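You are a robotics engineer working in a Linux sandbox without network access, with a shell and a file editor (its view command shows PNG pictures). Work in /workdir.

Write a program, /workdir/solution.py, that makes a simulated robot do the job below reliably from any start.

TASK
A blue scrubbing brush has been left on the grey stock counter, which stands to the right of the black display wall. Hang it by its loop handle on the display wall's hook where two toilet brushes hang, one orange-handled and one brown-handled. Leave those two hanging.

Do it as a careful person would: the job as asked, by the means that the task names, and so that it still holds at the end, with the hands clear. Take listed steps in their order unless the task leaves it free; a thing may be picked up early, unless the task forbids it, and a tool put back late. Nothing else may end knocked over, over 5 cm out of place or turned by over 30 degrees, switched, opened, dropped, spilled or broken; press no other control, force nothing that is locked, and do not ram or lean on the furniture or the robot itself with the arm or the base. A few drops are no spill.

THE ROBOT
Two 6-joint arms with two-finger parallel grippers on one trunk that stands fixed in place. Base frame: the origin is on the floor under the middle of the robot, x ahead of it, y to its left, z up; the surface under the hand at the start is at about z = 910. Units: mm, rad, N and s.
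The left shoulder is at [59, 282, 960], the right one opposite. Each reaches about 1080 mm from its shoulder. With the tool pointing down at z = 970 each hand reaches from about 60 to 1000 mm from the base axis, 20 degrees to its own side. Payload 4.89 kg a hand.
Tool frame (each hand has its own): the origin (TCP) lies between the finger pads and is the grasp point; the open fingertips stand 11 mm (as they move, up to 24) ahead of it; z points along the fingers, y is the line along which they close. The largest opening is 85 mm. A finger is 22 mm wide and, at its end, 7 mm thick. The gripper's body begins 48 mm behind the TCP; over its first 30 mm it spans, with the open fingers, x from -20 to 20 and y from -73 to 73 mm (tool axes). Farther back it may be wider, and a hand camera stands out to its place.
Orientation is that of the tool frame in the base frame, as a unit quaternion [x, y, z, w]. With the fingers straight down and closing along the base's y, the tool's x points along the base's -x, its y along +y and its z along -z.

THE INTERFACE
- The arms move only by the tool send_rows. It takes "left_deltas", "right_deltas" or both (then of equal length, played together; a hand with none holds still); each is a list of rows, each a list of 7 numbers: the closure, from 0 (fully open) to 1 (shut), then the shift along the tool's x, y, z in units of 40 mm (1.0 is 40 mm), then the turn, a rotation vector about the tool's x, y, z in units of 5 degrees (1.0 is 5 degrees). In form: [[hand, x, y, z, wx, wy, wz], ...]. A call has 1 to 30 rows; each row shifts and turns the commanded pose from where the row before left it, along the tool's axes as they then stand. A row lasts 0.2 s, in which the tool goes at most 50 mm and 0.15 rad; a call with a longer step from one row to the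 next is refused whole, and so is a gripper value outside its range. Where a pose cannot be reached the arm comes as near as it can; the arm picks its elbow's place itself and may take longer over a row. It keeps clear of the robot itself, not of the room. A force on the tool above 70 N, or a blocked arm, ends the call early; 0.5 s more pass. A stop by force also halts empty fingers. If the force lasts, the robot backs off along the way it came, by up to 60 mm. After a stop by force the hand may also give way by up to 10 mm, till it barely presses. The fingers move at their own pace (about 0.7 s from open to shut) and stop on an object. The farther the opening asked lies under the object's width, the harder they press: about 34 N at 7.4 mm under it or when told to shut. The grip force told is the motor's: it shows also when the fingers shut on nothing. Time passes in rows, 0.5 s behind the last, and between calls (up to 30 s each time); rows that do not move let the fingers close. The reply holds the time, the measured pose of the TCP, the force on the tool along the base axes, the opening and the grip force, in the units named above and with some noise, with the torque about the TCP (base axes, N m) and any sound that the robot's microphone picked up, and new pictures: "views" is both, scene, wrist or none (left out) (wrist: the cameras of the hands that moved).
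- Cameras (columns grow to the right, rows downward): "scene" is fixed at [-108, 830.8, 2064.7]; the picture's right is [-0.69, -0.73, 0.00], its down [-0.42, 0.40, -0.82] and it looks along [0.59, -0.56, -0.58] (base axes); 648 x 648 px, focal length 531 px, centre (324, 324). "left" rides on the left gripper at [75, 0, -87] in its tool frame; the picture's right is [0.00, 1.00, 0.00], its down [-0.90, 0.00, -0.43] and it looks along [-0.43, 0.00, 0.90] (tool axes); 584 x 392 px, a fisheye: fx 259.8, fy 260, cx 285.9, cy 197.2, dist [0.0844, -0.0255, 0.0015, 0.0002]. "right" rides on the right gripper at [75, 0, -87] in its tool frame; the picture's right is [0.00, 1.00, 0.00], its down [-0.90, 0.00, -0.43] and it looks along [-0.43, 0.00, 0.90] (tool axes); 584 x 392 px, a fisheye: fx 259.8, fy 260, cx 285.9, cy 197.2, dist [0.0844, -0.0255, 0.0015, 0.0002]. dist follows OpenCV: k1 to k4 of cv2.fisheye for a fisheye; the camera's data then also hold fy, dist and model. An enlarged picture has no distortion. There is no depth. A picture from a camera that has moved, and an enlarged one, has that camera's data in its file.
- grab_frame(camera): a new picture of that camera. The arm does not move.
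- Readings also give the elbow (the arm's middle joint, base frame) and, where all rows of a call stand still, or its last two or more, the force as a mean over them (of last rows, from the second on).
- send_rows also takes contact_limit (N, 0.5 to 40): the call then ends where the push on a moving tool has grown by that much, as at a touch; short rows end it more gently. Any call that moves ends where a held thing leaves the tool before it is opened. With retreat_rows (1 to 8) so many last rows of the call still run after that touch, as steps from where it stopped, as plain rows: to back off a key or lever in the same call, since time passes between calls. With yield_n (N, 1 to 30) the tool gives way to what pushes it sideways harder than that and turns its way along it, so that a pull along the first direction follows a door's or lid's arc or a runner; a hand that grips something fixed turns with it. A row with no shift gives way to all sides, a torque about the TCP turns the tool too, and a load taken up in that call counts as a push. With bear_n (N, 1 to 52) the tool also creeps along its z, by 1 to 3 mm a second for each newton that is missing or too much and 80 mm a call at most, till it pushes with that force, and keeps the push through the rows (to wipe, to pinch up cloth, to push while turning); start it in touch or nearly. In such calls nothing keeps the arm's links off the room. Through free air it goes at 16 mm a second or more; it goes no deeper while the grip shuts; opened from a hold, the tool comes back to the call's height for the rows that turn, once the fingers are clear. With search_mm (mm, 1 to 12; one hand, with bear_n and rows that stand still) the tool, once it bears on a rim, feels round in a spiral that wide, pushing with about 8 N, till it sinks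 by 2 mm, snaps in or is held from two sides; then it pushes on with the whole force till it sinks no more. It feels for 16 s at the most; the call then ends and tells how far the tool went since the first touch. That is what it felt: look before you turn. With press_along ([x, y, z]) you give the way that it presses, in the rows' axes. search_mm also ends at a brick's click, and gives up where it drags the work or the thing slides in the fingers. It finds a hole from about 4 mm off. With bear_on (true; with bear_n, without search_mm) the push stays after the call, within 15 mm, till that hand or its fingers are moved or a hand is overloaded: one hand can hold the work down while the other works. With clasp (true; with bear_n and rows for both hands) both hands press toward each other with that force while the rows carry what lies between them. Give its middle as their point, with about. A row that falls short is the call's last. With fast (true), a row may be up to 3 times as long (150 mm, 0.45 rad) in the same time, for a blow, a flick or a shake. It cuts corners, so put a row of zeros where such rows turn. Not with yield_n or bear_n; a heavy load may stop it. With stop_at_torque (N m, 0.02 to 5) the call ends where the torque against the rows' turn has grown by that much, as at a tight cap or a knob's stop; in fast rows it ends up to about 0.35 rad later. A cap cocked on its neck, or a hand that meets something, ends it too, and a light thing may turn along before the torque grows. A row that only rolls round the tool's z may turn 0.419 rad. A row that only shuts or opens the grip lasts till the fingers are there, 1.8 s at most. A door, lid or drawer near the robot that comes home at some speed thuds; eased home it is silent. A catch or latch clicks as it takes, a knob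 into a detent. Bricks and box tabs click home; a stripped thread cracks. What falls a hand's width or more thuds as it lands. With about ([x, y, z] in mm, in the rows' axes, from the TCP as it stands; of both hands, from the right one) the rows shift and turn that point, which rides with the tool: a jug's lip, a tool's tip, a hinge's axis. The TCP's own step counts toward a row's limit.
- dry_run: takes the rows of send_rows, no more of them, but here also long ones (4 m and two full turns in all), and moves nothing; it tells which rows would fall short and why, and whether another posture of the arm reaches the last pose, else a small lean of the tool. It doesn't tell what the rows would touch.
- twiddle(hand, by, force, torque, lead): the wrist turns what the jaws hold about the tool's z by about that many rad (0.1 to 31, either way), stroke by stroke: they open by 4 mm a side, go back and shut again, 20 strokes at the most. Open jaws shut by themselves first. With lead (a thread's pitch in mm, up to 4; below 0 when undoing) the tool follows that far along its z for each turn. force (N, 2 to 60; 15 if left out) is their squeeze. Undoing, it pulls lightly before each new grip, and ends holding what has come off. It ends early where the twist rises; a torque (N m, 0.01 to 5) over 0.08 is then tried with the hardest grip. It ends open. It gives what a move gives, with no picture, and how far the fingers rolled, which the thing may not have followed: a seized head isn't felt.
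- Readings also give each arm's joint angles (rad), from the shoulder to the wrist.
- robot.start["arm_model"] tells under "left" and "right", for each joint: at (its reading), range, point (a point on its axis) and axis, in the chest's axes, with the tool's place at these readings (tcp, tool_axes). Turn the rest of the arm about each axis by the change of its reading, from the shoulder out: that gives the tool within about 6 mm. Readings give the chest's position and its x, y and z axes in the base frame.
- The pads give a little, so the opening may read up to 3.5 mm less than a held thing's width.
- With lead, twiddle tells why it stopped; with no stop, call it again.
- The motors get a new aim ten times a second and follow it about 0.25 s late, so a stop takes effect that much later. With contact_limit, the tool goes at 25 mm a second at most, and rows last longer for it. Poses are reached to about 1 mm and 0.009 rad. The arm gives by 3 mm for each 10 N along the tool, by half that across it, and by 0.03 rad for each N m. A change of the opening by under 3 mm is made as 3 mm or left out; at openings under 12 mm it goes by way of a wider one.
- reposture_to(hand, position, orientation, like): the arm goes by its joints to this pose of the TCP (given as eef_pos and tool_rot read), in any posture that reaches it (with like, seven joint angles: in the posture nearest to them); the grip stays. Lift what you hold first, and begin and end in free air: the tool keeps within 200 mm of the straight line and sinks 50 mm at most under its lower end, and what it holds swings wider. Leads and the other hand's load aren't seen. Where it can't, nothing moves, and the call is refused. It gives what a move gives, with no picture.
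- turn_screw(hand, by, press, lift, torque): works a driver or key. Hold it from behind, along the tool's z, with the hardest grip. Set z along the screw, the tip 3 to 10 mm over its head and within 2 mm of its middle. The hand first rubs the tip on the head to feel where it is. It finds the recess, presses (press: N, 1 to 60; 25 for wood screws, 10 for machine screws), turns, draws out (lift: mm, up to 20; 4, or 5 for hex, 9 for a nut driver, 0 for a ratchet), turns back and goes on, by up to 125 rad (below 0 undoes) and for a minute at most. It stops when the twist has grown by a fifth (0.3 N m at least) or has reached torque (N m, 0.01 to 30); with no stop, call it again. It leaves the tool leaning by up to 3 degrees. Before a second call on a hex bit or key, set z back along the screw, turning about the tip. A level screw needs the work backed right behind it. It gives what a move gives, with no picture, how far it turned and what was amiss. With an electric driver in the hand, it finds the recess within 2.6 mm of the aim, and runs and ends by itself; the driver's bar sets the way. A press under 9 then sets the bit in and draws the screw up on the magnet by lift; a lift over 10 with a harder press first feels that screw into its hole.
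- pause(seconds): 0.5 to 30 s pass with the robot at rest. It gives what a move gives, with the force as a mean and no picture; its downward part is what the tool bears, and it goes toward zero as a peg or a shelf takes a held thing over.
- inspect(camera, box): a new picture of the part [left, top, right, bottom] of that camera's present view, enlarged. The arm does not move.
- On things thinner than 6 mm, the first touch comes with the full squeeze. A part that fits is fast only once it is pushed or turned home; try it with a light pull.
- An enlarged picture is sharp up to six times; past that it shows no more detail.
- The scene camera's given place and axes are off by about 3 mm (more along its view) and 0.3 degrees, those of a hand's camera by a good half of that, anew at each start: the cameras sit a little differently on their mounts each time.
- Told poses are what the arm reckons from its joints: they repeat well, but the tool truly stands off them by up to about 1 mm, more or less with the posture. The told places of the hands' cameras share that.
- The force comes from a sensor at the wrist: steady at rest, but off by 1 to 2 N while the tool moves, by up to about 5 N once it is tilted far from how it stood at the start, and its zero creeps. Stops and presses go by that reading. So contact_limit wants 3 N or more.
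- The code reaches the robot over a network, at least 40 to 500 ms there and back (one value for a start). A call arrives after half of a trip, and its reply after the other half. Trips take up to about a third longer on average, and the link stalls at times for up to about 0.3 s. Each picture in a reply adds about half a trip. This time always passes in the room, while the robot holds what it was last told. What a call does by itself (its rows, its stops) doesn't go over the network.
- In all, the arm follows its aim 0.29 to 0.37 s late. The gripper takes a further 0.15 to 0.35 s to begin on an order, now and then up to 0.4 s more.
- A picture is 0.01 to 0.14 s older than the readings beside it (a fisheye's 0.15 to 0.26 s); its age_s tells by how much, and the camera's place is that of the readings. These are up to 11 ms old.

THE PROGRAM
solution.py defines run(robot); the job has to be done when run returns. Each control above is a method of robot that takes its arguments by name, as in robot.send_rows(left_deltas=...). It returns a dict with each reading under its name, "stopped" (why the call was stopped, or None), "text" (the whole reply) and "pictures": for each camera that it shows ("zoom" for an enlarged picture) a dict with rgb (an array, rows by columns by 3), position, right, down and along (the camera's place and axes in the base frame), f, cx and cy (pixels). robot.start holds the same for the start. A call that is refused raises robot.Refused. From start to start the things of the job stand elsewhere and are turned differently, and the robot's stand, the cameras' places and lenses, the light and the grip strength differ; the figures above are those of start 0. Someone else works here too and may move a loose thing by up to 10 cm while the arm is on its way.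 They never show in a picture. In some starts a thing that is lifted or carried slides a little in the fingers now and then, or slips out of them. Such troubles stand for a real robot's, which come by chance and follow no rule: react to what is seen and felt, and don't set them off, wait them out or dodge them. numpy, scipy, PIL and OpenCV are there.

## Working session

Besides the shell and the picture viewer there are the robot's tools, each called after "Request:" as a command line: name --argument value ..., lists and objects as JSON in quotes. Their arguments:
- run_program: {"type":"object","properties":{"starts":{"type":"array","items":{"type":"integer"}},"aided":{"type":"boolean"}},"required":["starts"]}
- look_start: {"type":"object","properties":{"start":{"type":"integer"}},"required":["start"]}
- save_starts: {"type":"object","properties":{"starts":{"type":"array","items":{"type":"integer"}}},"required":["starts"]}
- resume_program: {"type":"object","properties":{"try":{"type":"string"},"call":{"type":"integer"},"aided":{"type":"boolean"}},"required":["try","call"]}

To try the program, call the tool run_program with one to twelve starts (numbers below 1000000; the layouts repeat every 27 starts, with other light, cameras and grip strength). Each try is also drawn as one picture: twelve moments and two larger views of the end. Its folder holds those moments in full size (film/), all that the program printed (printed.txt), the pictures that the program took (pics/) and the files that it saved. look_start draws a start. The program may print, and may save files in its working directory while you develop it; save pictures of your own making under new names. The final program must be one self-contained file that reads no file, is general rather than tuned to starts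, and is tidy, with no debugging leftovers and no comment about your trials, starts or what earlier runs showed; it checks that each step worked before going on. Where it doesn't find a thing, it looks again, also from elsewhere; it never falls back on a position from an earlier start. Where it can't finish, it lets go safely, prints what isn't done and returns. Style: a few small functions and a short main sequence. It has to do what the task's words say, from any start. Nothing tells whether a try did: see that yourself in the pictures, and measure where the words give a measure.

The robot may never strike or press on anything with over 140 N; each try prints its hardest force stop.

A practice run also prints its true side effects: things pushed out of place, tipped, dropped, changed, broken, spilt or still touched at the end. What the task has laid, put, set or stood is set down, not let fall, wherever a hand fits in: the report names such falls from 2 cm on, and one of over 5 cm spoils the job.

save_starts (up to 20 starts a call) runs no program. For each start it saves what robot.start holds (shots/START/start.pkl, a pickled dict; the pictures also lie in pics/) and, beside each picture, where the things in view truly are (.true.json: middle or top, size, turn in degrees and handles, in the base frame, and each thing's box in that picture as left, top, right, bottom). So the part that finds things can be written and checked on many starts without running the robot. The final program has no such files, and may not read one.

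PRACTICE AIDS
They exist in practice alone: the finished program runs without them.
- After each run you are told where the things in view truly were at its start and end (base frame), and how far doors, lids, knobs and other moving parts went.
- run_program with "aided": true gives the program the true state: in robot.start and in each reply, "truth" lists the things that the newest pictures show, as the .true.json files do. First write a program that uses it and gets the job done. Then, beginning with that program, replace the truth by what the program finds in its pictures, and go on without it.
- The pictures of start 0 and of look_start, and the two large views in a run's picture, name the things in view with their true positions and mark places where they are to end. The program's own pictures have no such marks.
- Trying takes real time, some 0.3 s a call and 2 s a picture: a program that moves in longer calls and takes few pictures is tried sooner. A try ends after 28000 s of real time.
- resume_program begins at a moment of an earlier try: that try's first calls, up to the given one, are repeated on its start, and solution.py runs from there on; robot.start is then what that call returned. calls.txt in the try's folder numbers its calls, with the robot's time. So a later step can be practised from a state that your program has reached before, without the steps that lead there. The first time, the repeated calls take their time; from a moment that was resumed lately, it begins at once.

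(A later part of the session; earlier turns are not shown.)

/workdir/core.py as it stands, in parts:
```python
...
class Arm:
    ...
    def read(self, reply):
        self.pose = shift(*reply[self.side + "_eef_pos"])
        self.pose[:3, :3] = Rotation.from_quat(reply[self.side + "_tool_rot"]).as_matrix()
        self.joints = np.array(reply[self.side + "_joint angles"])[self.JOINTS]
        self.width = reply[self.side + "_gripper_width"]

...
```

```bash
cd /workdir && cat core.py | sed -n 1,520p
```

```text
"""Hang the blue scrubbing brush on the hook that carries the two toilet brushes.

Poses are 4 x 4 matrices in the base frame, lengths are in mm.
Brush frame: origin under the middle of the bristles, x to the pointed end, z to the handle.
Hook frame: origin on the rod's axis under its tip, x along the rod to the wall, z up.
"""
from contextlib import suppress

import cv2
import numpy as np
from numpy.linalg import inv, norm
from scipy.ndimage import map_coordinates
from scipy.spatial.transform import Rotation


class Failed(Exception):
    """A step did not work and may be tried again."""


class Stuck(Exception):
    """Trying again would not help."""


# ---------------------------------------------------------------- poses

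def shift(x=0.0, y=0.0, z=0.0):
    pose = np.eye(4)
    pose[:3, 3] = x, y, z
    return pose


def turn(x=0.0, y=0.0, z=0.0):
    """Rotation by a rotation vector in degrees."""
    pose = np.eye(4)
    pose[:3, :3] = Rotation.from_rotvec([x, y, z], degrees=True).as_matrix()
    return pose


def offset(step):
    return shift(*step[:3]) @ turn(*step[3:])


def between(a, b):
    """Shift and turn (degrees) that lead from pose a to pose b, in the axes of a."""
    step = inv(a) @ b
    return np.r_[step[:3, 3], Rotation.from_matrix(step[:3, :3]).as_rotvec(degrees=True)]


def near(a, b, mm, degrees):
    step = between(a, b)
    return norm(step[:3]) <= mm and norm(step[3:]) <= degrees


def apply(pose, points):
    return np.asarray(points, float) @ pose[:3, :3].T + pose[:3, 3]


def unit(v):
    return v / norm(v, axis=-1, keepdims=True)


CAMERA = (75, 0, -87)   # place of a hand's camera in the tool frame


def viewpoint(eye, target, camera_side):
    """Tool pose that puts the hand's camera at eye, looking at target."""
    z = unit(np.subtract(target, eye))
    y = unit(np.cross(z, camera_side))
    camera = shift(*eye)
    camera[:3, :3] = np.c_[np.cross(y, z), y, z]
    return camera @ inv(shift(*CAMERA) @ turn(y=-25.5))


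# ---------------------------------------------------------------- arms

class Arm:
    JOINTS = [0, 1, 3, 4, 5, 6]
    BASE = (60, 420, 960)
    UPPER, LOWER, ASIDE, WRIST, HAND = 425, 392, 134, 100, 242
    # Elbow up and wrist unflipped, as at the start, with a margin to the singular postures.
    LOW = np.array([-1.5, -1.0, 0.3, -1.0, 0.35, -3.0])
    HIGH = np.array([1.6, 1.3, 2.6, 4.6, 2.56, 3.0])

    def __init__(self, robot, side):
        self.robot, self.side = robot, side
        self.mirror = np.diag([1, 1 if side == "left" else -1, 1, 1])
        self.closure = 0.0
        self.wall = 750.0       # how far ahead the room ends
        self.held = None        # pose of the tool on the brush while it is gripped
        self.taken_from = None  # where that brush stood
        self.read(robot.start)

    def read(self, reply):
        self.pose = shift(*reply[self.side + "_eef_pos"])
        self.pose[:3, :3] = Rotation.from_quat(reply[self.side + "_tool_rot"]).as_matrix()
        self.joints = np.array(reply[self.side + "_joint angles"])[self.JOINTS]
        self.width = reply[self.side + "_gripper_width"]

    def forward(self, joints):
        """Tool pose at these joint angles."""
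        pan, lift, elbow, pitch, wave, roll = np.degrees(joints)
        pose = (shift(*self.BASE) @ turn(z=-pan) @ turn(y=lift) @ shift(z=self.UPPER)
                @ turn(y=elbow) @ shift(z=self.LOWER) @ turn(y=-pitch)
                @ shift(self.WRIST, -self.ASIDE) @ turn(x=wave - 90) @ turn(z=roll)
                @ turn(y=180) @ shift(z=self.HAND))
        return self.mirror @ pose @ self.mirror

    def room_ahead(self, pose):
        """Gap between the wall and the fingers, the camera or the wrist."""
        return self.wall - 55 - apply(pose, [(0, 0, 0), CAMERA, (0, 0, -self.HAND)])[:, 0].max()

    def solve(self, goal):
        """Joint angles that reach the goal clear of the counter and the wall, or None."""
        x, y, z, place = (self.mirror @ goal @ self.mirror)[:3].T
        wrist = place - self.HAND * z - self.BASE
        with np.errstate(invalid="ignore"):
            pan = -np.arctan2(wrist[1], wrist[0]) - np.arcsin(self.ASIDE / norm(wrist[:2]))
            ahead, across = (np.cos(pan), -np.sin(pan), 0), (np.sin(pan), np.cos(pan), 0)
            link = unit(np.cross(z, across))
            out, up = (wrist - self.WRIST * link) @ ahead, wrist[2] - self.WRIST * link[2]
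            elbow = np.arccos((out ** 2 + up ** 2 - self.UPPER ** 2 - self.LOWER ** 2)
                              / (2 * self.UPPER * self.LOWER))
            lift = np.arctan2(out, up) - np.angle(self.UPPER + self.LOWER * np.exp(1j * elbow))
            joints = np.array([pan, lift, elbow, lift + elbow + np.arctan2(link[2], link @ ahead),
                               np.arccos(-z @ across), np.arctan2(-link @ y, -link @ x)])
        clear = up > 90 and self.room_ahead(goal) > 0
        return joints if clear and np.all((joints > self.LOW) & (joints < self.HIGH)) else None

    def reaches(self, *goals):
        return all(self.solve(goal) is not None for goal in goals)

    def sweep(self, goal, shares):
        """Poses at these shares of the way to the goal.

        All joints turn together, except that the hand neither dips nor bulges toward the wall.
        """
        end = self.solve(goal)
        if end is None:
            raise Failed(f"a pose is out of the {self.side} arm's reach")
        lowest = min(self.pose[2, 3], goal[2, 3])
        gaps = np.minimum([self.room_ahead(self.pose), np.inf, np.inf, self.room_ahead(goal)], 130)
        path = []
        for share, gap in zip(shares, np.interp(shares, (0, 0.3, 0.7, 1), gaps)):
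            pose = self.forward(self.joints + share * (end - self.joints))
            back, up = max(0, gap - self.room_ahead(pose)), max(0, lowest - pose[2, 3])
            path.append(shift(-back, 0, up) @ pose)
        return path + [goal]

    def rows(self, path):
        return [[self.closure, *(between(a, b) / [40, 40, 40, 5, 5, 5]).tolist()]
                for a, b in zip([self.pose] + path, path)]

    def clears(self, first, *others):
        """Whether the robot's own body leaves room for a way through these poses."""
        rows = self.rows(self.sweep(first, np.arange(1, 12) / 12) + list(others))
        return "fall short" not in self.robot.dry_run(**{self.side + "_deltas": rows})["text"]

    def follow(self, path, **options):
        """Go through these poses, one a row; returns why the arm fell short, or None."""
        rows = self.rows(path)
        for i in range(0, len(rows), 30):
            reply = self.robot.send_rows(**{self.side + "_deltas": rows[i:i + 30]}, **options)
            self.read(reply)
            if reply["stopped"]:
                return reply["stopped"]
        return None if near(self.pose, path[-1], 8, 4) else "no room to go on"

    def line(self, goal, pace=20.0, **options):
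        """Go straight to the goal at pace mm a row."""
        step = between(self.pose, goal)
        count = int(max(norm(step[:3]) / pace, norm(step[3:]) / 5)) + 1
        path = [self.pose @ offset(step * (i + 1) / count) for i in range(count)]
        return self.follow(path, **options)

    def swing(self, goal):
        """Go to the goal through free air, starting and ending gently."""
        for count in range(2, 150, 2):
            path = self.sweep(goal, (1 - np.cos(np.pi * np.arange(1, count) / count)) / 2)
            if all(near(a, b, 42, 7.5) for a, b in zip([self.pose] + path, path)):
                break
        stopped = self.follow(path)
        if stopped and ("force" in stopped or "blocked" in stopped):
            raise Stuck(f"something is in the {self.side} arm's way")
        if stopped:
            raise Failed(f"the {self.side} arm did not get there ({stopped})")

    def grip(self, opening):
        self.closure = max(0.0, 1 - opening / 85)
        self.follow([self.pose] * 2)


# ---------------------------------------------------------------- cameras

def axes(pic):
    return np.array([pic["right"], pic["down"], pic["along"]])


def bent(pic, angle):
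    """Distance from the picture's centre, in focal lengths, of a ray at this angle."""
    if pic.get("model") != "fisheye":
        return np.tan(np.minimum(angle, 1.55))
    return angle * np.polyval([*pic["dist"][::-1], 1], angle ** 2)


def project(pic, points):
    local = (np.asarray(points, float) - pic["position"]) @ axes(pic).T
    off_axis = norm(local[..., :2], axis=-1, keepdims=True) + 1e-9
    flat = local[..., :2] / off_axis * bent(pic, np.arctan2(off_axis, local[..., 2:]))
    return flat * [pic["f"], pic.get("fy", pic["f"])] + [pic["cx"], pic["cy"]]


def rays(pic, pixels):
    flat = (np.asarray(pixels) - [pic["cx"], pic["cy"]]) / [pic["f"], pic.get("fy", pic["f"])]
    radius = norm(flat, axis=-1, keepdims=True) + 1e-9
    table = np.linspace(0, 1.5, 3000)
    angle = np.interp(radius, bent(pic, table), table)
    return np.concatenate([flat / radius * np.sin(angle), np.cos(angle)], -1) @ axes(pic)


def sample(image, pixels, outside=0.0):
    return map_coordinates(image, [pixels[..., 1], pixels[..., 0]], np.float32, 1, cval=outside)


def covered_by(pic, pose, boxes):
    """Mask of what these boxes (x, y and z ranges in the pose's axes) cover in the picture."""
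    mask = np.zeros(pic["rgb"].shape[:2], np.uint8)
    for box in boxes:
        corners = apply(pose, np.stack(np.meshgrid(*box), -1).reshape(-1, 3))
        cv2.fillConvexPoly(mask, cv2.convexHull(np.int32(project(pic, corners))), 1)
    return mask > 0


def snap(robot, camera):
    return robot.grab_frame(camera=camera)["pictures"][camera]


def enlarge(robot, camera, pic, points):
    """Enlarged picture of the part of pic that shows the points."""
    pixels = project(pic, points)
    size = np.array(pic["rgb"].shape[1::-1])
    low = np.clip(pixels.min(0) - 10, 0, size - 40)
    high = np.clip(pixels.max(0) + 10, low + 40, size)
    return robot.inspect(camera=camera, box=[int(v) for v in (*low, *high)])["pictures"]["zoom"]


def colours(pic):
    return cv2.split(cv2.GaussianBlur(pic["rgb"].astype(np.float32), (0, 0), 1.0))


def blobs(mask, least):
    """Masks of the largest connected parts."""
    _, labels, stats, _ = cv2.connectedComponentsWithStats(mask.astype(np.uint8))
    order = 1 + np.argsort(-stats[1:, cv2.CC_STAT_AREA])[:6]
    return [labels == i for i in order if stats[i, cv2.CC_STAT_AREA] >= least]


def pixels_of(mask):
    return np.argwhere(mask)[:, ::-1]


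def best_of(fits):
    return max(fits, key=lambda fit: fit[0], default=(0.0, None))


def thinned(items, count):
    return items[np.linspace(0, len(items) - 1, min(count, len(items))).astype(int)]


# ---------------------------------------------------------------- seeing the brush

COUNTER_Z = 910.0
GRID_CORNER = np.array([-130, -80, -25])
BAR_WIDTH = 26.0


def brush_field():
    """Signed distance to the brush's blue parts (plate and handle) on a 1 mm grid."""
    def outside(polygon, first, second):
        outline = np.float32(polygon)
        return np.float32([[-cv2.pointPolygonTest(outline, (a, b), True) for b in second]
                           for a in first])

    x, y, z = (np.arange(a, b, dtype=np.float32) for a, b in zip(GRID_CORNER, (131, 81, 136)))
    side = [(-69.7, 12), (37.8, 19.6), (50.1, 16.5)]
    rim = outside(side + [(69.7, 0)] + [(a, -b) for a, b in side[::-1]], x, y)[..., None] - 11.6
    face = np.abs(z - 30.1) - 4.7
    plate = np.hypot(rim.clip(0), face.clip(0)) + np.maximum(rim, face).clip(None, 0)
    arch = outside([(-45.7, 30), (-46.9, 56.9), (29.5, 56.9), (38.1, 30)], x, z)[:, None] - 18.8
    a, b = arch / 9.3, y[:, None] / (BAR_WIDTH / 2) + 1e-4
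    handle = np.hypot(a, b) * (np.hypot(a, b) - 1) / np.hypot(a / 9.3, b / (BAR_WIDTH / 2))
    return np.minimum(plate, np.maximum(handle, 32 - z))


FIELD = brush_field()
BODY = np.random.default_rng(0).permutation(np.argwhere(FIELD < -1.5))[:400] + GRID_CORNER
MIDDLE = BODY.mean(0)


def distance(brush, points):
    """Signed distance of the points from the brush at this pose."""
    cells = apply(inv(brush), points) - GRID_CORNER
    return map_coordinates(FIELD, np.moveaxis(cells, -1, 0), float, 1, mode="nearest")


def blue(pic):
    r, g, b = colours(pic)
    mask = (b - g > 0.04 * (b + g) + 2) & (b - g > 0.8 * (g - r)) & (b > r)
    return cv2.medianBlur(mask.astype(np.uint8), 3)


def grazing(pic, sight, brush):
    """For each ray, the point that lies nearest to, or deepest in, the brush."""
    centre = sight @ (apply(brush, MIDDLE) - pic["position"])
    depths = centre[:, None] + np.arange(-90, 90, 1.5)
    points = pic["position"] + sight[:, None] * depths[..., None]
    return points[np.arange(len(sight)), distance(brush, points).argmin(1)]


def outline(pic, mask):
    """Points on the mask's border, each moved to where the colour changes."""
    contours, _ = cv2.findContours(mask, cv2.RETR_EXTERNAL, cv2.CHAIN_APPROX_NONE)
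    edge = thinned(np.vstack(contours)[:, 0], 250)
    slopes = np.gradient(cv2.GaussianBlur(np.float32(mask), (0, 0), 2))[::-1]
    outward = unit(1e-9 - np.stack([sample(slope, edge) for slope in slopes], -1))
    across = edge[:, None] + outward[:, None] * np.arange(-3, 4)[:, None]
    profile = np.stack([sample(plane, across) for plane in cv2.split(pic["rgb"])], -1)
    profile -= profile[:, -1:]
    inside = (profile * profile[:, :1]).sum(-1) / ((profile[:, :1] ** 2).sum(-1) + 1)
    return edge + outward * (inside.clip(0, 1).sum(1, keepdims=True) - 3.5)


def bristles(pic, brush):
    """The part of the picture in which the bristles stand before the blue parts."""
    from_below = apply(inv(brush), pic["position"])[2] < 25
    return covered_by(pic, brush, [((-76, 68), (-28, 28), (0, 25))] if from_below else [])


def blue_at(pic, brush, gap):
    """Mask of the blue patches that the brush touches, with gaps of that many pixels closed."""
    mask = np.zeros(pic["rgb"].shape[:2], np.uint8)
    for part in blobs(blue(pic), 30):
        if sample(part, project(pic, apply(brush, BODY))).mean() > 0.01:
            mask[part] = 1
    disc = cv2.getStructuringElement(cv2.MORPH_ELLIPSE, [2 * int(gap / 2) + 1] * 2)
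    return cv2.morphologyEx(mask, cv2.MORPH_CLOSE, disc)


def fit_brush(pic, guess, stiffness, pivot=np.eye(4), hidden=np.False_):
    """Move the guess till the brush's outline matches the blue one; returns match and pose."""
    def moved(step):
        return guess @ pivot @ offset(step) @ inv(pivot)

    pixel = norm(apply(guess, MIDDLE) - pic["position"]) / pic["f"]
    mask = blue_at(pic, guess, 10 / pixel)
    if not mask.any():
        return 0.0, guess
    in_view = np.pad(np.ones(np.subtract(mask.shape, 6), bool), 3) & ~hidden
    edge = outline(pic, mask)
    edge = edge[sample(in_view, edge) > 0.5]
    step = np.zeros(6)
    for scale in np.geomspace(15, 0.8, 24):
        sight = rays(pic, edge[sample(bristles(pic, moved(step)), edge) < 0.5])
        if len(sight) < max(20, 0.4 * len(edge)):
            return 0.0, guess
        points = grazing(pic, sight, moved(step))
        gap = distance(moved(step), points)
        slope = np.array([distance(moved(step + d), points)
                          - distance(moved(step - d), points) for d in np.eye(6) / 4]) * 2
        weighted = slope / (1 + (gap / scale) ** 2)
        change = np.linalg.solve(weighted @ slope.T + np.diag(stiffness + scale / 50),
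                                 weighted @ gap + stiffness * step)
        step -= change / max(1, np.abs(change).max() / 10)
    brush = moved(step)
    in_view &= ~bristles(pic, brush)
    on_edge = np.abs(distance(brush, grazing(pic, sight, brush))) < 1 + pixel
    body = project(pic, apply(brush, BODY))
    covered = sample(mask * in_view, body).sum() / max(sample(in_view, body).sum(), len(BODY) / 3)
    return on_edge.mean() * covered, brush


def fingers(pic, arm):
    """The part of the hand camera's picture that the gripper may hide."""
    pad = arm.width / 2 - 3
    tips = [((-14, 14), (side * pad, side * (pad + 22)), (-25, 25)) for side in (1, -1)]
    links = [((-21, 21), (side * pad, side * 75), (-60, -20)) for side in (1, -1)]
    return covered_by(pic, arm.pose, tips + links)


# How firmly a fit keeps to its guess: shifts along x, y, z, then turns about them.
STANDING = np.array([0, 0, 10, 100, 100, 0.0])
LYING = np.array([0, 10, 0, 1, 0, 10.0])
IN_HAND = np.array([0.005, 0.05, 0.005, 0.3, 0.01, 3])
ON_HOOK = np.array([0.01, 0.01, 0.01, 0.3, 0.05, 0.3])

# Poses of a toppled brush, which rests on the plate's edge and the bar.
TOPPLED = [shift(z=37) @ turn(y=-4) @ turn(x=roll) for roll in (-106, 106)]


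def stands(brush):
    return brush[2, 2] > 0.7


def likely_poses(pic, part, rest):
    """Poses of the brush, resting like this on the counter, that cover a part of the picture."""
    middle = apply(rest, MIDDLE)
    part = cv2.fillConvexPoly(np.uint8(part), cv2.convexHull(np.int32(pixels_of(part))), 1)
    sight = rays(pic, thinned(pixels_of(part), 200))
    if sight[:, 2].max() > -0.3 or (sight @ pic["along"]).min() < 0.57:
        return []
    places = pic["position"] + sight * (COUNTER_Z + middle[2] - pic["position"][2]) / sight[:, 2:]
    turns = [turn(z=yaw) @ shift(*-middle) @ rest for yaw in range(0, 360, 10)]
    shapes = np.array([apply(pose, BODY[:80]) for pose in turns])
    cover = sample(part, project(pic, places[:, None, None] + shapes)).mean(-1)
    i, j = np.unravel_index(cover.argmax(), cover.shape)
    return [shift(*places[i]) @ turns[k] for k in (j, j - 18) if cover[i, k] > 0.5]


def spot_brush(pic):
    """Pose of the brush on the counter in this picture, or None."""
    parts = blobs(blue(pic), 60)
    for rests, stiffness in (([np.eye(4)], STANDING), (TOPPLED, LYING)):
        match, brush = best_of(fit_brush(pic, guess, stiffness) for part in parts for rest in rests
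                               for guess in likely_poses(pic, part, rest))
        if match > 0.82:
            return brush
    return None


# ---------------------------------------------------------------- seeing the hook

ROD_RADIUS, ROD_LENGTH = 2.5, 305.0
BEND = 20.0         # the rod is straight from here on; before, it rises to the tip
TIP_RISE = 10.0
TICKET_ARM = 44.0   # height of the second rod, which carries the price ticket


def orange_handles(pic):
    """Direction and angular size of each orange patch that lies on a white card."""
    r, g, b = colours(pic)
    orange = (r > 80) & (b < 0.55 * r) & (g - b > 0.25 * (r - b)) & (g - b < 0.8 * (r - b))
    found = []
    for part in blobs(orange, 50):
        around = cv2.dilate(np.uint8(part), np.ones((13, 13), np.uint8)) > part
        white = np.minimum(r, b)[around] > 0.55 * np.median(r[part])
        if white.mean() > 0.4:
            found.append((rays(pic, pixels_of(part).mean(0)), np.sqrt(part.sum()) / pic["f"]))
    return found


def locate_handle(first, second):
    """Middle of the toilet brush's orange handle from two pictures, or None."""
    for a, size_a in orange_handles(first):
        for b, size_b in orange_handles(second):
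            base = np.subtract(second["position"], first["position"])
            depths = np.linalg.lstsq(np.c_[a, -b], base, rcond=None)[0]
            sizes = depths * [size_a, size_b]
            if norm(np.c_[a, -b] @ depths - base) < 25 and np.all((sizes > 18) & (sizes < 60)):
                return second["position"] + depths[1] * b
    return None


def wire_contrast(pics, poses, wires):
    """For each pose, how clearly (0 to 1) the pictures show both edges of these straight wires."""
    spots = [np.linspace(a, b, int(norm(np.subtract(b, a)) / 6) + 2) for a, b in wires]
    ways = np.vstack([unit(np.gradient(s, axis=0)) for s in spots])
    points = np.array([apply(pose, np.vstack(spots)) for pose in poses])
    ways = np.array([ways @ pose[:3, :3].T for pose in poses])
    total = 0
    for pic in pics:
        planes = np.sqrt(colours(pic))
        sideways = unit(np.cross(ways, points - pic["position"]))
        for side in (sideways, -sideways):
            inner, outer = (project(pic, points + side * (ROD_RADIUS + d)) for d in (-1, 1))
            jumps = [sample(p, outer, np.nan) - sample(p, inner, np.nan) for p in planes]
            total += np.tanh(np.nan_to_num(norm(jumps, axis=0)) / 4).mean(1)
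    return total / (2 * len(pics))


def fit_hook(pics, eye):
    """Match and pose of the hook that runs through the toilet brush's eye."""
    def best(poses, wires, absent=None):
        score = wire_contrast(pics, poses, wires)
        if absent:
            score -= 0.5 * wire_contrast(pics, poses, absent)
        return score.max(), poses[score.argmax()]

    rods = [((-45, 0, z), (45, 0, z)) for z in (0, TICKET_ARM)]
    line = shift(*eye) @ shift(-75)
    for mm, degrees, count in ((18, 6, 25), (2, 2, 11)):
        steps = np.linspace(-mm, mm, count)
        turns = [turn(z=yaw) for yaw in np.linspace(-degrees, degrees, 5)]
        poses = [line @ shift(0, y, z) @ t for y in steps for z in steps for t in turns]
        straight, line = best(poses, rods)
    ends = [((1, 0, TIP_RISE - 0.5), (BEND - 6, 0, 3)), ((18, 1, 48), (11, 3, 59)),
            ((11, 3, 59), (11, 4, 72))]
    beyond = [((-12, 0, z), (6, 0, z)) for z in (0, TICKET_ARM)]
    tip, hook = best([line @ shift(x) for x in np.arange(-220, -20)], ends, beyond)
    return min(straight, tip), hook


def aim(arm, eye, target):
    """Bring the hand's camera to eye, about upright, and point it at target."""
    for lean in (0.5, 0.0, 1.5, -0.5):
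        goal = viewpoint(eye, target, (lean, 0, 1))
        if arm.reaches(goal):
            arm.swing(goal)
            return True
    return False


def find_toilet_brush(robot, arm):
    """Rough place of the eye by which the orange-handled brush hangs."""
    pics = [snap(robot, "scene")]
    for eye, way in (((380, 330, 1520), (5, 6, 1)), ((380, 300, 1420), (6, 5, 2)),
                     ((360, 380, 1450), (4, 6, 3))):
        if aim(arm, eye, np.add(eye, way)):
            pics.append(snap(robot, arm.side))
            for earlier in pics[-2::-1]:
                handle = locate_handle(earlier, pics[-1])
                if handle is not None:
```

```bash
cd /workdir && cat core.py | sed -n 520,900p
```

```text
                if handle is not None:
                    return handle + (4, 2, 50)
    raise Stuck("the orange-handled toilet brush was not found")


def find_hook(robot, arm):
    eye, pics = find_toilet_brush(robot, arm), []
    for place in ((-235, -165, -130), (-245, -205, -5), (-260, -150, -70), (-200, -200, -90)):
        if aim(arm, eye + place, eye + (-130, 0, 10)):
            region = eye + [(x, 0, z) for x in (-220, -10) for z in (-20, 70)]
            pics.append(enlarge(robot, arm.side, snap(robot, arm.side), region))
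        if len(pics) >= 2:
            match, hook = fit_hook(pics, eye)
            if match > 0.3:
                return hook
    raise Stuck("the hook's tip was not found")


# ---------------------------------------------------------------- at the counter

# Tool pose in the brush frame. Leaning sideways keeps the hand off the forearm at the hook.
GRASP = shift(5, 0, 75) @ turn(x=30) @ turn(y=180)
HOVER_Z = COUNTER_Z + 185   # height of the tool at which the held brush clears other things
LOW_Z = COUNTER_Z + 120     # enough over bare counter
WIDE, NARROW = 60.0, 36.0   # openings: round the bar from above, and with one finger in the loop


def hover(tool, height=HOVER_Z):
    return shift(z=height - tool[2, 3]) @ tool


def approach(tool):
    return [hover(tool), tool @ shift(z=-45), tool]


def can_take(arm, tool):
    return arm.reaches(*(pose @ turn(z=yaw) for pose in approach(tool) for yaw in (-4, 4)))


def park(arm):
    """Move the hand up and out to its own side."""
    goal = arm.mirror @ shift(400, 440, 1260) @ arm.mirror @ turn(y=180)
    if not near(arm.pose, goal, 10, 5):
        arm.swing(goal)


def survey(robot, arm, x=400, y=-100):
    arm.swing(viewpoint((x, y, 1330), (x + 150, y - 20, COUNTER_Z), (-1, 0, 0)))
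    return snap(robot, arm.side)


def find_brush(robot, arm):
    for x, y in ((400, -100), (340, 50), (520, 0), (330, -200)):
        brush = spot_brush(survey(robot, arm, x, y))
        if brush is None:
            brush = spot_brush(snap(robot, "scene"))
        if brush is not None:
            return brush
    raise Stuck("the scrubbing brush is not to be seen on the counter")


def look_closely(robot, arm, guess, stiffness, pivot=np.eye(4)):
    pic = snap(robot, arm.side)
    return fit_brush(pic, guess, stiffness, pivot, fingers(pic, arm))


def holds(arm):
    return arm.held is not None and 10 < arm.width < BAR_WIDTH + 10


def fit_grip(pic, arm):
    """Match and pose of the tool on the held brush; searches wider where the brush has slid."""
    def refit(held):
        match, brush = fit_brush(pic, arm.pose @ inv(held), IN_HAND, held, fingers(pic, arm))
        return match, inv(brush) @ arm.pose

    match, held = refit(arm.held)
    if match > 0.8 and near(arm.held, held, 4, 4):
        return match, held
    slides = [shift(x, 0, z) @ turn(y=y) for x in (-10, 10) for z in (-10, 10) for y in (-12, 12)]
    fits = [(match, held)] + [refit(arm.held @ slide) for slide in slides]
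    return refit(best_of(fits)[1])


def check_grip(robot, arm):
    """Measure anew how the brush sits in the fingers."""
    for _ in range(2 * holds(arm)):
        match, held = fit_grip(snap(robot, arm.side), arm)
        if match > 0.5:
            arm.held = held
            return
    raise Failed("the brush is not seen in the hand")


def pick_up(robot, arm, brush, grasp, height=HOVER_Z):
    """Take the brush by its bar, watching on the way down that it stays where it was."""
    opening, stiffness = (WIDE, STANDING) if stands(brush) else (NARROW, LYING)
    arm.closure = 1 - opening / 85
    arm.swing(hover(brush @ grasp))
    for stage, leeway in ((1, 25), (2, 8), (None, 6)):
        match, seen = look_closely(robot, arm, brush, stiffness)
        if match < 0.5 or not near(brush, seen, leeway, leeway):
            raise Failed("the brush is no longer where it was")
        brush = seen
        if stage:
            goal = approach(brush @ grasp)[stage]
            if arm.line(goal, contact_limit=6) and not near(arm.pose, goal, 5, 3):
                raise Failed("the hand did not get down to the brush")
    arm.held, arm.taken_from = inv(brush) @ arm.pose, brush
    arm.grip(0)
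    if not holds(arm) or arm.line(hover(arm.pose, height), 12):
        raise Failed("the brush did not come up")
    check_grip(robot, arm)
    if not near(grasp, arm.held, 15, 20):
        raise Failed("the brush sits askew in the fingers")


def set_down(robot, arm, place):
    """Lower the held brush till the counter bears it."""
    arm.swing(hover(place @ arm.held, np.clip(arm.pose[2, 3], LOW_Z, HOVER_Z)))
    match, held = fit_grip(snap(robot, arm.side), arm)
    if match > 0.5:
        arm.held = held
    touched = (arm.line(shift(z=12) @ place @ arm.held, contact_limit=6)
               or arm.line(shift(z=-20) @ place @ arm.held, 1.5, contact_limit=4))
    if not (touched and holds(arm)):
        raise Failed("the counter was not felt under the brush")


def put_back(robot, arm):
    """Return the held brush to its place, turned if the arm's reach calls for it."""
    yaws = (0, 20, -20, 45, -45, 90, -90, 180) if stands(arm.taken_from) else (0,)
    places = [arm.taken_from @ turn(z=yaw) for yaw in yaws]
    try:
        set_down(robot, arm, max(places, key=lambda place: can_take(arm, place @ arm.held)))
    except Failed:
        if holds(arm):
            raise


def let_go(arm, aside=(0, 0)):
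    """Open the hand, draw it aside if asked, and lift it clear of the counter."""
    arm.grip(arm.width + 25 if holds(arm) else max(arm.width, NARROW))
    arm.held = None
    if arm.pose[2, 3] < HOVER_Z - 45:
        arm.line(shift(*aside) @ arm.pose if any(aside) else arm.pose @ shift(z=-45), 6)
        arm.line(hover(arm.pose))


def recover(robot, trouble, *arms):
    """Put back what is held, and open and lift the hands."""
    print(f"Trouble: {trouble}.")
    for arm in arms:
        if holds(arm):
            put_back(robot, arm)
        let_go(arm)


def bare_spots(pic, brush):
    """Places with nothing but plain counter, or the brush itself, around them; roomiest first."""
    steps = np.arange(-400, 401, 4)
    x, y, _ = pic["position"]
    grid = np.stack(np.meshgrid(x + steps, y + steps, COUNTER_Z), -1)[:, :, 0]
    pixels = np.float32(project(pic, grid))
    top_view = cv2.remap(cv2.medianBlur(pic["rgb"], 5), pixels, None, cv2.INTER_LINEAR)
    lab = cv2.GaussianBlur(np.float32(cv2.cvtColor(top_view, cv2.COLOR_RGB2LAB)), (0, 0), 1.5)
    plain = (norm(np.gradient(lab * (1, 2, 2), axis=(0, 1)), axis=(0, -1)) < 7) & (lab[..., 0] > 70)
    itself = sample(covered_by(pic, brush, [((-100, 100), (-55, 55), (0, 90))]), pixels) > 0.5
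    room = 4 * cv2.distanceTransform(np.uint8(np.pad(plain | itself, 1)), cv2.DIST_L2, 5)
    spots, room = grid[::7, ::7].reshape(-1, 3), room[1:-1:7, 1:-1:7].ravel()
    return [spots[i] for i in np.argsort(-room) if room[i] > 100]


def off_bare(pose, spots):
    """Level distance from the pose to the nearest of the bare spots."""
    return min((norm(spot[:2] - pose[:2, 3]) for spot in spots), default=0.0)


def overshoot(brush, spots):
    """How far off the bare spots the leaning fingers point, and so would send a lost brush."""
    return off_bare(brush @ GRASP @ shift(z=300), spots)


def handling(brush, slant):
    """Grasps for moving the brush, slanted along its bar, and how it leans when it is let go.

    A toppled one is taken through its loop and stood on the edge of its bristles,
    from where it settles upright.
    """
    grasp, lean = shift(0, 0, 75), np.eye(4)
    if not stands(brush):
        side = -np.sign(brush[2, 1])
        grasp = shift(-8, -17 * side, 75.7) @ turn(x=90 * side)
        lean = shift(z=11) @ turn(x=-25 * side)
    return [grasp @ turn(z=yaw) @ turn(y=180 + slant) for yaw in (0, 180)], lean


def plan_moves(arm, helper, brush, spots, slant):
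    """Ways (mover, grasp, place) to stand the brush up handily for the arm; best first."""
    grasps, lean = handling(brush, slant)
    takes = [(mover, grasp) for mover in (arm, helper) for grasp in grasps
             if can_take(mover, brush @ grasp)]
    plans = []
    for rank, spot in enumerate(spots[:20]):
        for place in (shift(*spot) @ turn(z=yaw) for yaw in range(0, 360, 20)):
            handy = all(can_take(arm, shift(25, -25) @ place @ turn(z=yaw) @ GRASP)
                        for yaw in (-20, -10, 0, 10, 20))
            cost = rank / 10 + overshoot(place, spots[:20]) / 20 - 20 * handy
            for mover, grasp in takes:
                if can_take(mover, place @ lean @ grasp):
                    travel = norm(mover.solve(place @ lean @ grasp) - mover.solve(brush @ grasp))
                    plans.append((cost + travel, mover, grasp, place @ lean))
    return [plan[1:] for plan in sorted(plans, key=lambda plan: plan[0])]


def rearrange(robot, arm, helper, brush, spots):
    """With either hand, stand the brush where and how the arm can take it."""
    height = LOW_Z if off_bare(brush @ shift(*MIDDLE), spots) < 130 else HOVER_Z
    park(arm)
    for slant in (0, 20, -20):
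        for mover, grasp, place in plan_moves(arm, helper, brush, spots, slant):
            if all(mover.clears(*approach(pose @ grasp)) for pose in (brush, place)):
                pick_up(robot, mover, brush, grasp, height)
                set_down(robot, mover, place)
                let_go(mover, (0, 0) if stands(brush) else -80 * mover.pose[:2, 2])
                return
    raise Stuck("the brush cannot be brought within reach")


def fetch(robot, arm, helper):
    """Get the brush into the arm's hand, rearranging it first where it stands awkwardly."""
    arranged = False
    for _ in range(8):
        brush = find_brush(robot, arm)
        tool, spots = brush @ GRASP, bare_spots(survey(robot, arm), brush)
        try:
            safe = stands(brush) and (arranged or overshoot(brush, spots) < 50)
            if safe and can_take(arm, tool) and arm.clears(*approach(tool)):
                pick_up(robot, arm, brush, GRASP)
                return
            rearrange(robot, arm, helper, brush, spots)
            arranged = True
        except Failed as trouble:
            recover(robot, trouble, arm, helper)
            arranged = False
        park(helper)
    raise Failed("the brush could not be picked up")


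# ---------------------------------------------------------------- at the hook

# Where the rod lies in the loop of the hanging brush, and that brush's pose on the rod.
SEAT = np.array([-54.0, 0.0, 56.0])
HANGING = turn(x=-20) @ turn(x=90) @ turn(z=-90) @ shift(*-SEAT)
# Way of the seat (along the rod, above it): over the tip, then on under the ticket arm.
BELOW_HOOK = (-70, -100)
THREADING = ((-55, 22), (-5, 22), (28, 10.5), (70, 9.5))


def at_hook(arm, hook, x, z):
    """Tool pose that brings the loop here, turned a little if the arm's reach calls for it."""
    def turned(yaw):
        return hook @ shift(x, 0, z) @ turn(z=yaw) @ HANGING @ arm.held

    def ease(yaw):
        return (arm.reaches(turned(yaw - 4), turned(yaw + 4)),
                arm.reaches(turned(yaw) @ shift(z=-max(x, 0))))

    return turned(max((0, 6, -6, 12, -12, 18, 24), key=ease))


def hangs(brush, hook):
    """Whether the rod runs through the loop, behind its rising tip, and the loop is down on it."""
    x, y, z = apply(inv(hook) @ brush, SEAT)
    return x > BEND and abs(y) < 16 and abs(z) < 8


def thread(robot, arm, hook):
    """Lead the loop onto the rod, seeing at each stage that the brush got there."""
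    stage = 0
    for _ in range(14):
        touched = arm.line(at_hook(arm, hook, *THREADING[stage]), 5, contact_limit=5)
        check_grip(robot, arm)
        if not near(GRASP, arm.held, 30, 30):
            raise Failed("the brush has slid too far in the fingers")
        if near(arm.pose, at_hook(arm, hook, *THREADING[stage]), 4, 5):
            stage += 1
        elif touched:
            stage = max(stage - 1, 0)
        if stage == len(THREADING):
            return
    raise Failed("the loop did not go onto the hook")


def unthread(arm, hook):
    along = apply(inv(hook) @ arm.pose @ inv(arm.held), SEAT)[0]
    for x, z in (*THREADING[::-1], BELOW_HOOK):
        if x < along + 5:
            arm.line(at_hook(arm, hook, x, z), 5, contact_limit=15)


def lower_onto_rod(robot, arm, hook):
    for _ in range(3):
        touched = arm.line(at_hook(arm, hook, THREADING[-1][0], -10), 1, contact_limit=3.5)
        check_grip(robot, arm)
        if touched and hangs(arm.pose @ inv(arm.held), hook):
            return
    raise Failed("the rod was not felt in the loop")


def hang(robot, arm, hook):
    """Bring the held brush to rest on the rod."""
    if not arm.reaches(*(at_hook(arm, hook, *stage) for stage in (BELOW_HOOK, *THREADING))):
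        raise Failed("the hook is out of reach with this grip")
    arm.swing(at_hook(arm, hook, *BELOW_HOOK))
    try:
        thread(robot, arm, hook)
        lower_onto_rod(robot, arm, hook)
    except Failed:
        if holds(arm):
            unthread(arm, hook)
            raise
        print("The brush slipped out of the fingers at the hook.")


def release(robot, arm, hook):
    """Open the hand, draw it clear and see that the brush hangs."""
    brush, arm.held = arm.pose @ inv(arm.held), None
    arm.grip(BAR_WIDTH + 24)
    arm.line(arm.pose @ shift(z=-70), 10)
    verdicts = []
    for _ in range(3):
        robot.pause(seconds=1)
        match, seen = look_closely(robot, arm, brush, ON_HOOK, shift(*SEAT))
        if match > 0.5:
            verdicts.append(hangs(seen, hook))
        arm.line(shift(-30, -5, -15) @ arm.pose)
    if not any(verdicts):
        raise Failed("the brush is not seen on the hook")


# ---------------------------------------------------------------- the job

def attempt(robot, left, right):
    """One go at the whole job; returns whether the brush hangs."""
    try:
        park(right)
        hook = find_hook(robot, left)
        left.wall = right.wall = hook[0, 3] + ROD_LENGTH
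        fetch(robot, left, right)
        hang(robot, left, hook)
        release(robot, left, hook)
        return True
    except Failed as trouble:
        recover(robot, trouble, left, right)
        return False


def run(robot):
    left, right = Arm(robot, "left"), Arm(robot, "right")
    try:
        if not any(attempt(robot, left, right) for _ in range(4)):
            raise Stuck("every attempt went wrong")
        print("The scrubbing brush hangs on the hook.")
    except (Stuck, Failed, robot.Refused) as trouble:
        with suppress(Stuck, Failed, robot.Refused):
            recover(robot, trouble, left, right)
        print("Not done: the scrubbing brush does not hang on the hook.")
```

```bash
cd /workdir && cat dev/trace.py; echo ------; cat dev/topple.py; ls; ls -d runs/* 2>/dev/null | tail -20
```

```text
# ======== development tracing
def _fmt(v):
    if isinstance(v, np.ndarray) and v.shape == (4, 4):
        return "<%s %s>" % (v[:3, 3].round(1), Rotation.from_matrix(v[:3, :3]).as_euler("xyz", degrees=True).round(1))
    if isinstance(v, tuple):
        return " ".join(_fmt(x) for x in v)
    if isinstance(v, (float, np.floating)):
        return "%.2f" % v
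    return str(v)


def _wrap(name, post=None):
    f = globals()[name]

    def g(*a, **k):
        r = f(*a, **k)
        print(name, post(a, r) if post else _fmt(r))
        return r
    globals()[name] = g


np.set_printoptions(precision=2, suppress=True, linewidth=200)
for _n in ("find_toilet_brush", "fit_hook", "spot_brush", "look_closely"):
    _wrap(_n)
_wrap("check_grip", lambda a, r: "%s seat %s" % (between(GRASP, a[1].held).round(1), apply(a[1].pose @ inv(a[1].held), SEAT).round(1)))
_wrap("hangs", lambda a, r: "%s %s" % (r, apply(inv(a[1]) @ a[0], SEAT).round(1)))
_wrap("bare_spots", lambda a, r: "%d %s" % (len(r), r[:2]))
_wrap("plan_moves", lambda a, r: "%d %s" % (len(r), (r[0][0].side + _fmt(r[0][1:])) if r else ""))
_wrap("set_down", lambda a, r: _fmt(a[2]))


class _Spy:
    def __init__(self, robot):
        self._r, self.start, self.Refused, self.n = robot, robot.start, robot.Refused, 0

    def __getattr__(self, name):
        def call(**k):
            r = getattr(self._r, name)(**k)
            self.n += 1
            side = "right" if "right_deltas" in k else "left"
            if name == "send_rows":
                print("  #%d t=%s %s n=%d" % (self.n, r["t"], side, len(k[side + "_deltas"])), r[side + "_eef_pos"], "F", r[side + "_wrist_force"], "w", r[side + "_gripper_width"], r[side + "_grip_force"], "STOP " + r["stopped"] if r["stopped"] else "", [l for l in r["text"].split("\n") if "sound" in l or "heard" in l or "hardest" in l] or "")
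            for t in r.get("truth") or []:
                if t["name"] == "scrubbing brush" and name == "grab_frame":
                    print("  truth", t["centre"], t["yaw"], t["tilt"], t.get("handles"))
            return r
        return call


_run = run


def run(robot):
    _run(_Spy(robot))


import builtins as _b
_LOG = []


def print(*a):
    _LOG.append(" ".join(str(x) for x in a))


def run(robot):
    try:
        _run(_Spy(robot))
    finally:
        open("log.txt", "w").write("\n".join(_LOG) + "\n")
        for l in _LOG:
            if l.startswith(("Trouble", "The ", "Not", "set_down")) or ("STOP" in l and "as was asked" not in l):
                _b.print(l[:220])
------


_run2 = _run
def _run(robot):
    L, R = Arm(robot, "left"), Arm(robot, "right")
    park(R)
    brush = find_brush(robot, L)
    sides = (1, -1) if int(brush[0, 3] / 10) % 2 else (-1, 1)
    opts = [(g, brush @ shift(z=26) @ turn(x=s * 62)) for s in sides for yaw in (0, 180) for g in [shift(0, 0, 75) @ turn(x=-20 * s) @ turn(z=yaw) @ turn(y=180)]]
    g, place = next((g, p) for g, p in opts if can_take(L, brush @ g) and can_take(L, p @ g))
    pick_up(robot, L, brush, g)
    set_down(robot, L, place)
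    L.grip(50); L.line(L.pose @ shift(z=-70)); L.line(hover(L.pose))
    robot.start = robot.pause(seconds=1)
    print("The test toppling is over")
    _run2(robot)
core.py
dev
pics
runs
shots
solution.py
start0
runs/020_start62
runs/020_start63
runs/020_start64
runs/020_start65
runs/020_start66
runs/020_start67
runs/020_start81
runs/021_start31
runs/022_start14
runs/022_start15
runs/022_start16
runs/022_start17
runs/022_start18
runs/022_start19
runs/022_start20
runs/022_start21
runs/022_start22
runs/022_start23
runs/022_start24
runs/022_start25
```

```bash
cd /workdir && cp core.py dev/core_v23_dropped.py && cp dev/core_v22.py core.py && cp core.py solution.py && python -c "import ast;ast.parse(open('solution.py').read())" && grep -n "overshoot\|LOW_Z" solution.py; ls runs/022_start19; cat runs/022_start19/printed.txt; cat runs/022_start23/printed.txt; cat runs/022_start21/printed.txt
```

```text
calls.txt
film
film.png
pics
printed.txt
solution.py
Trouble: the brush did not come up.
The scrubbing brush hangs on the hook.
Trouble: the left arm did not get there (stopped in row 17 (left hand): the held thing left the tool; the commanded pose is now the measured one).
The scrubbing brush hangs on the hook.
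Trouble: the left arm did not get there (stopped in row 13 (left hand): the held thing left the tool; the commanded pose is now the measured one).
Trouble: the right arm did not get there (stopped in row 19 (right hand): the held thing left the tool; the commanded pose is now the measured one).
Trouble: the scrubbing brush is not to be seen on the counter.
Not done: the scrubbing brush does not hang on the hook.
```

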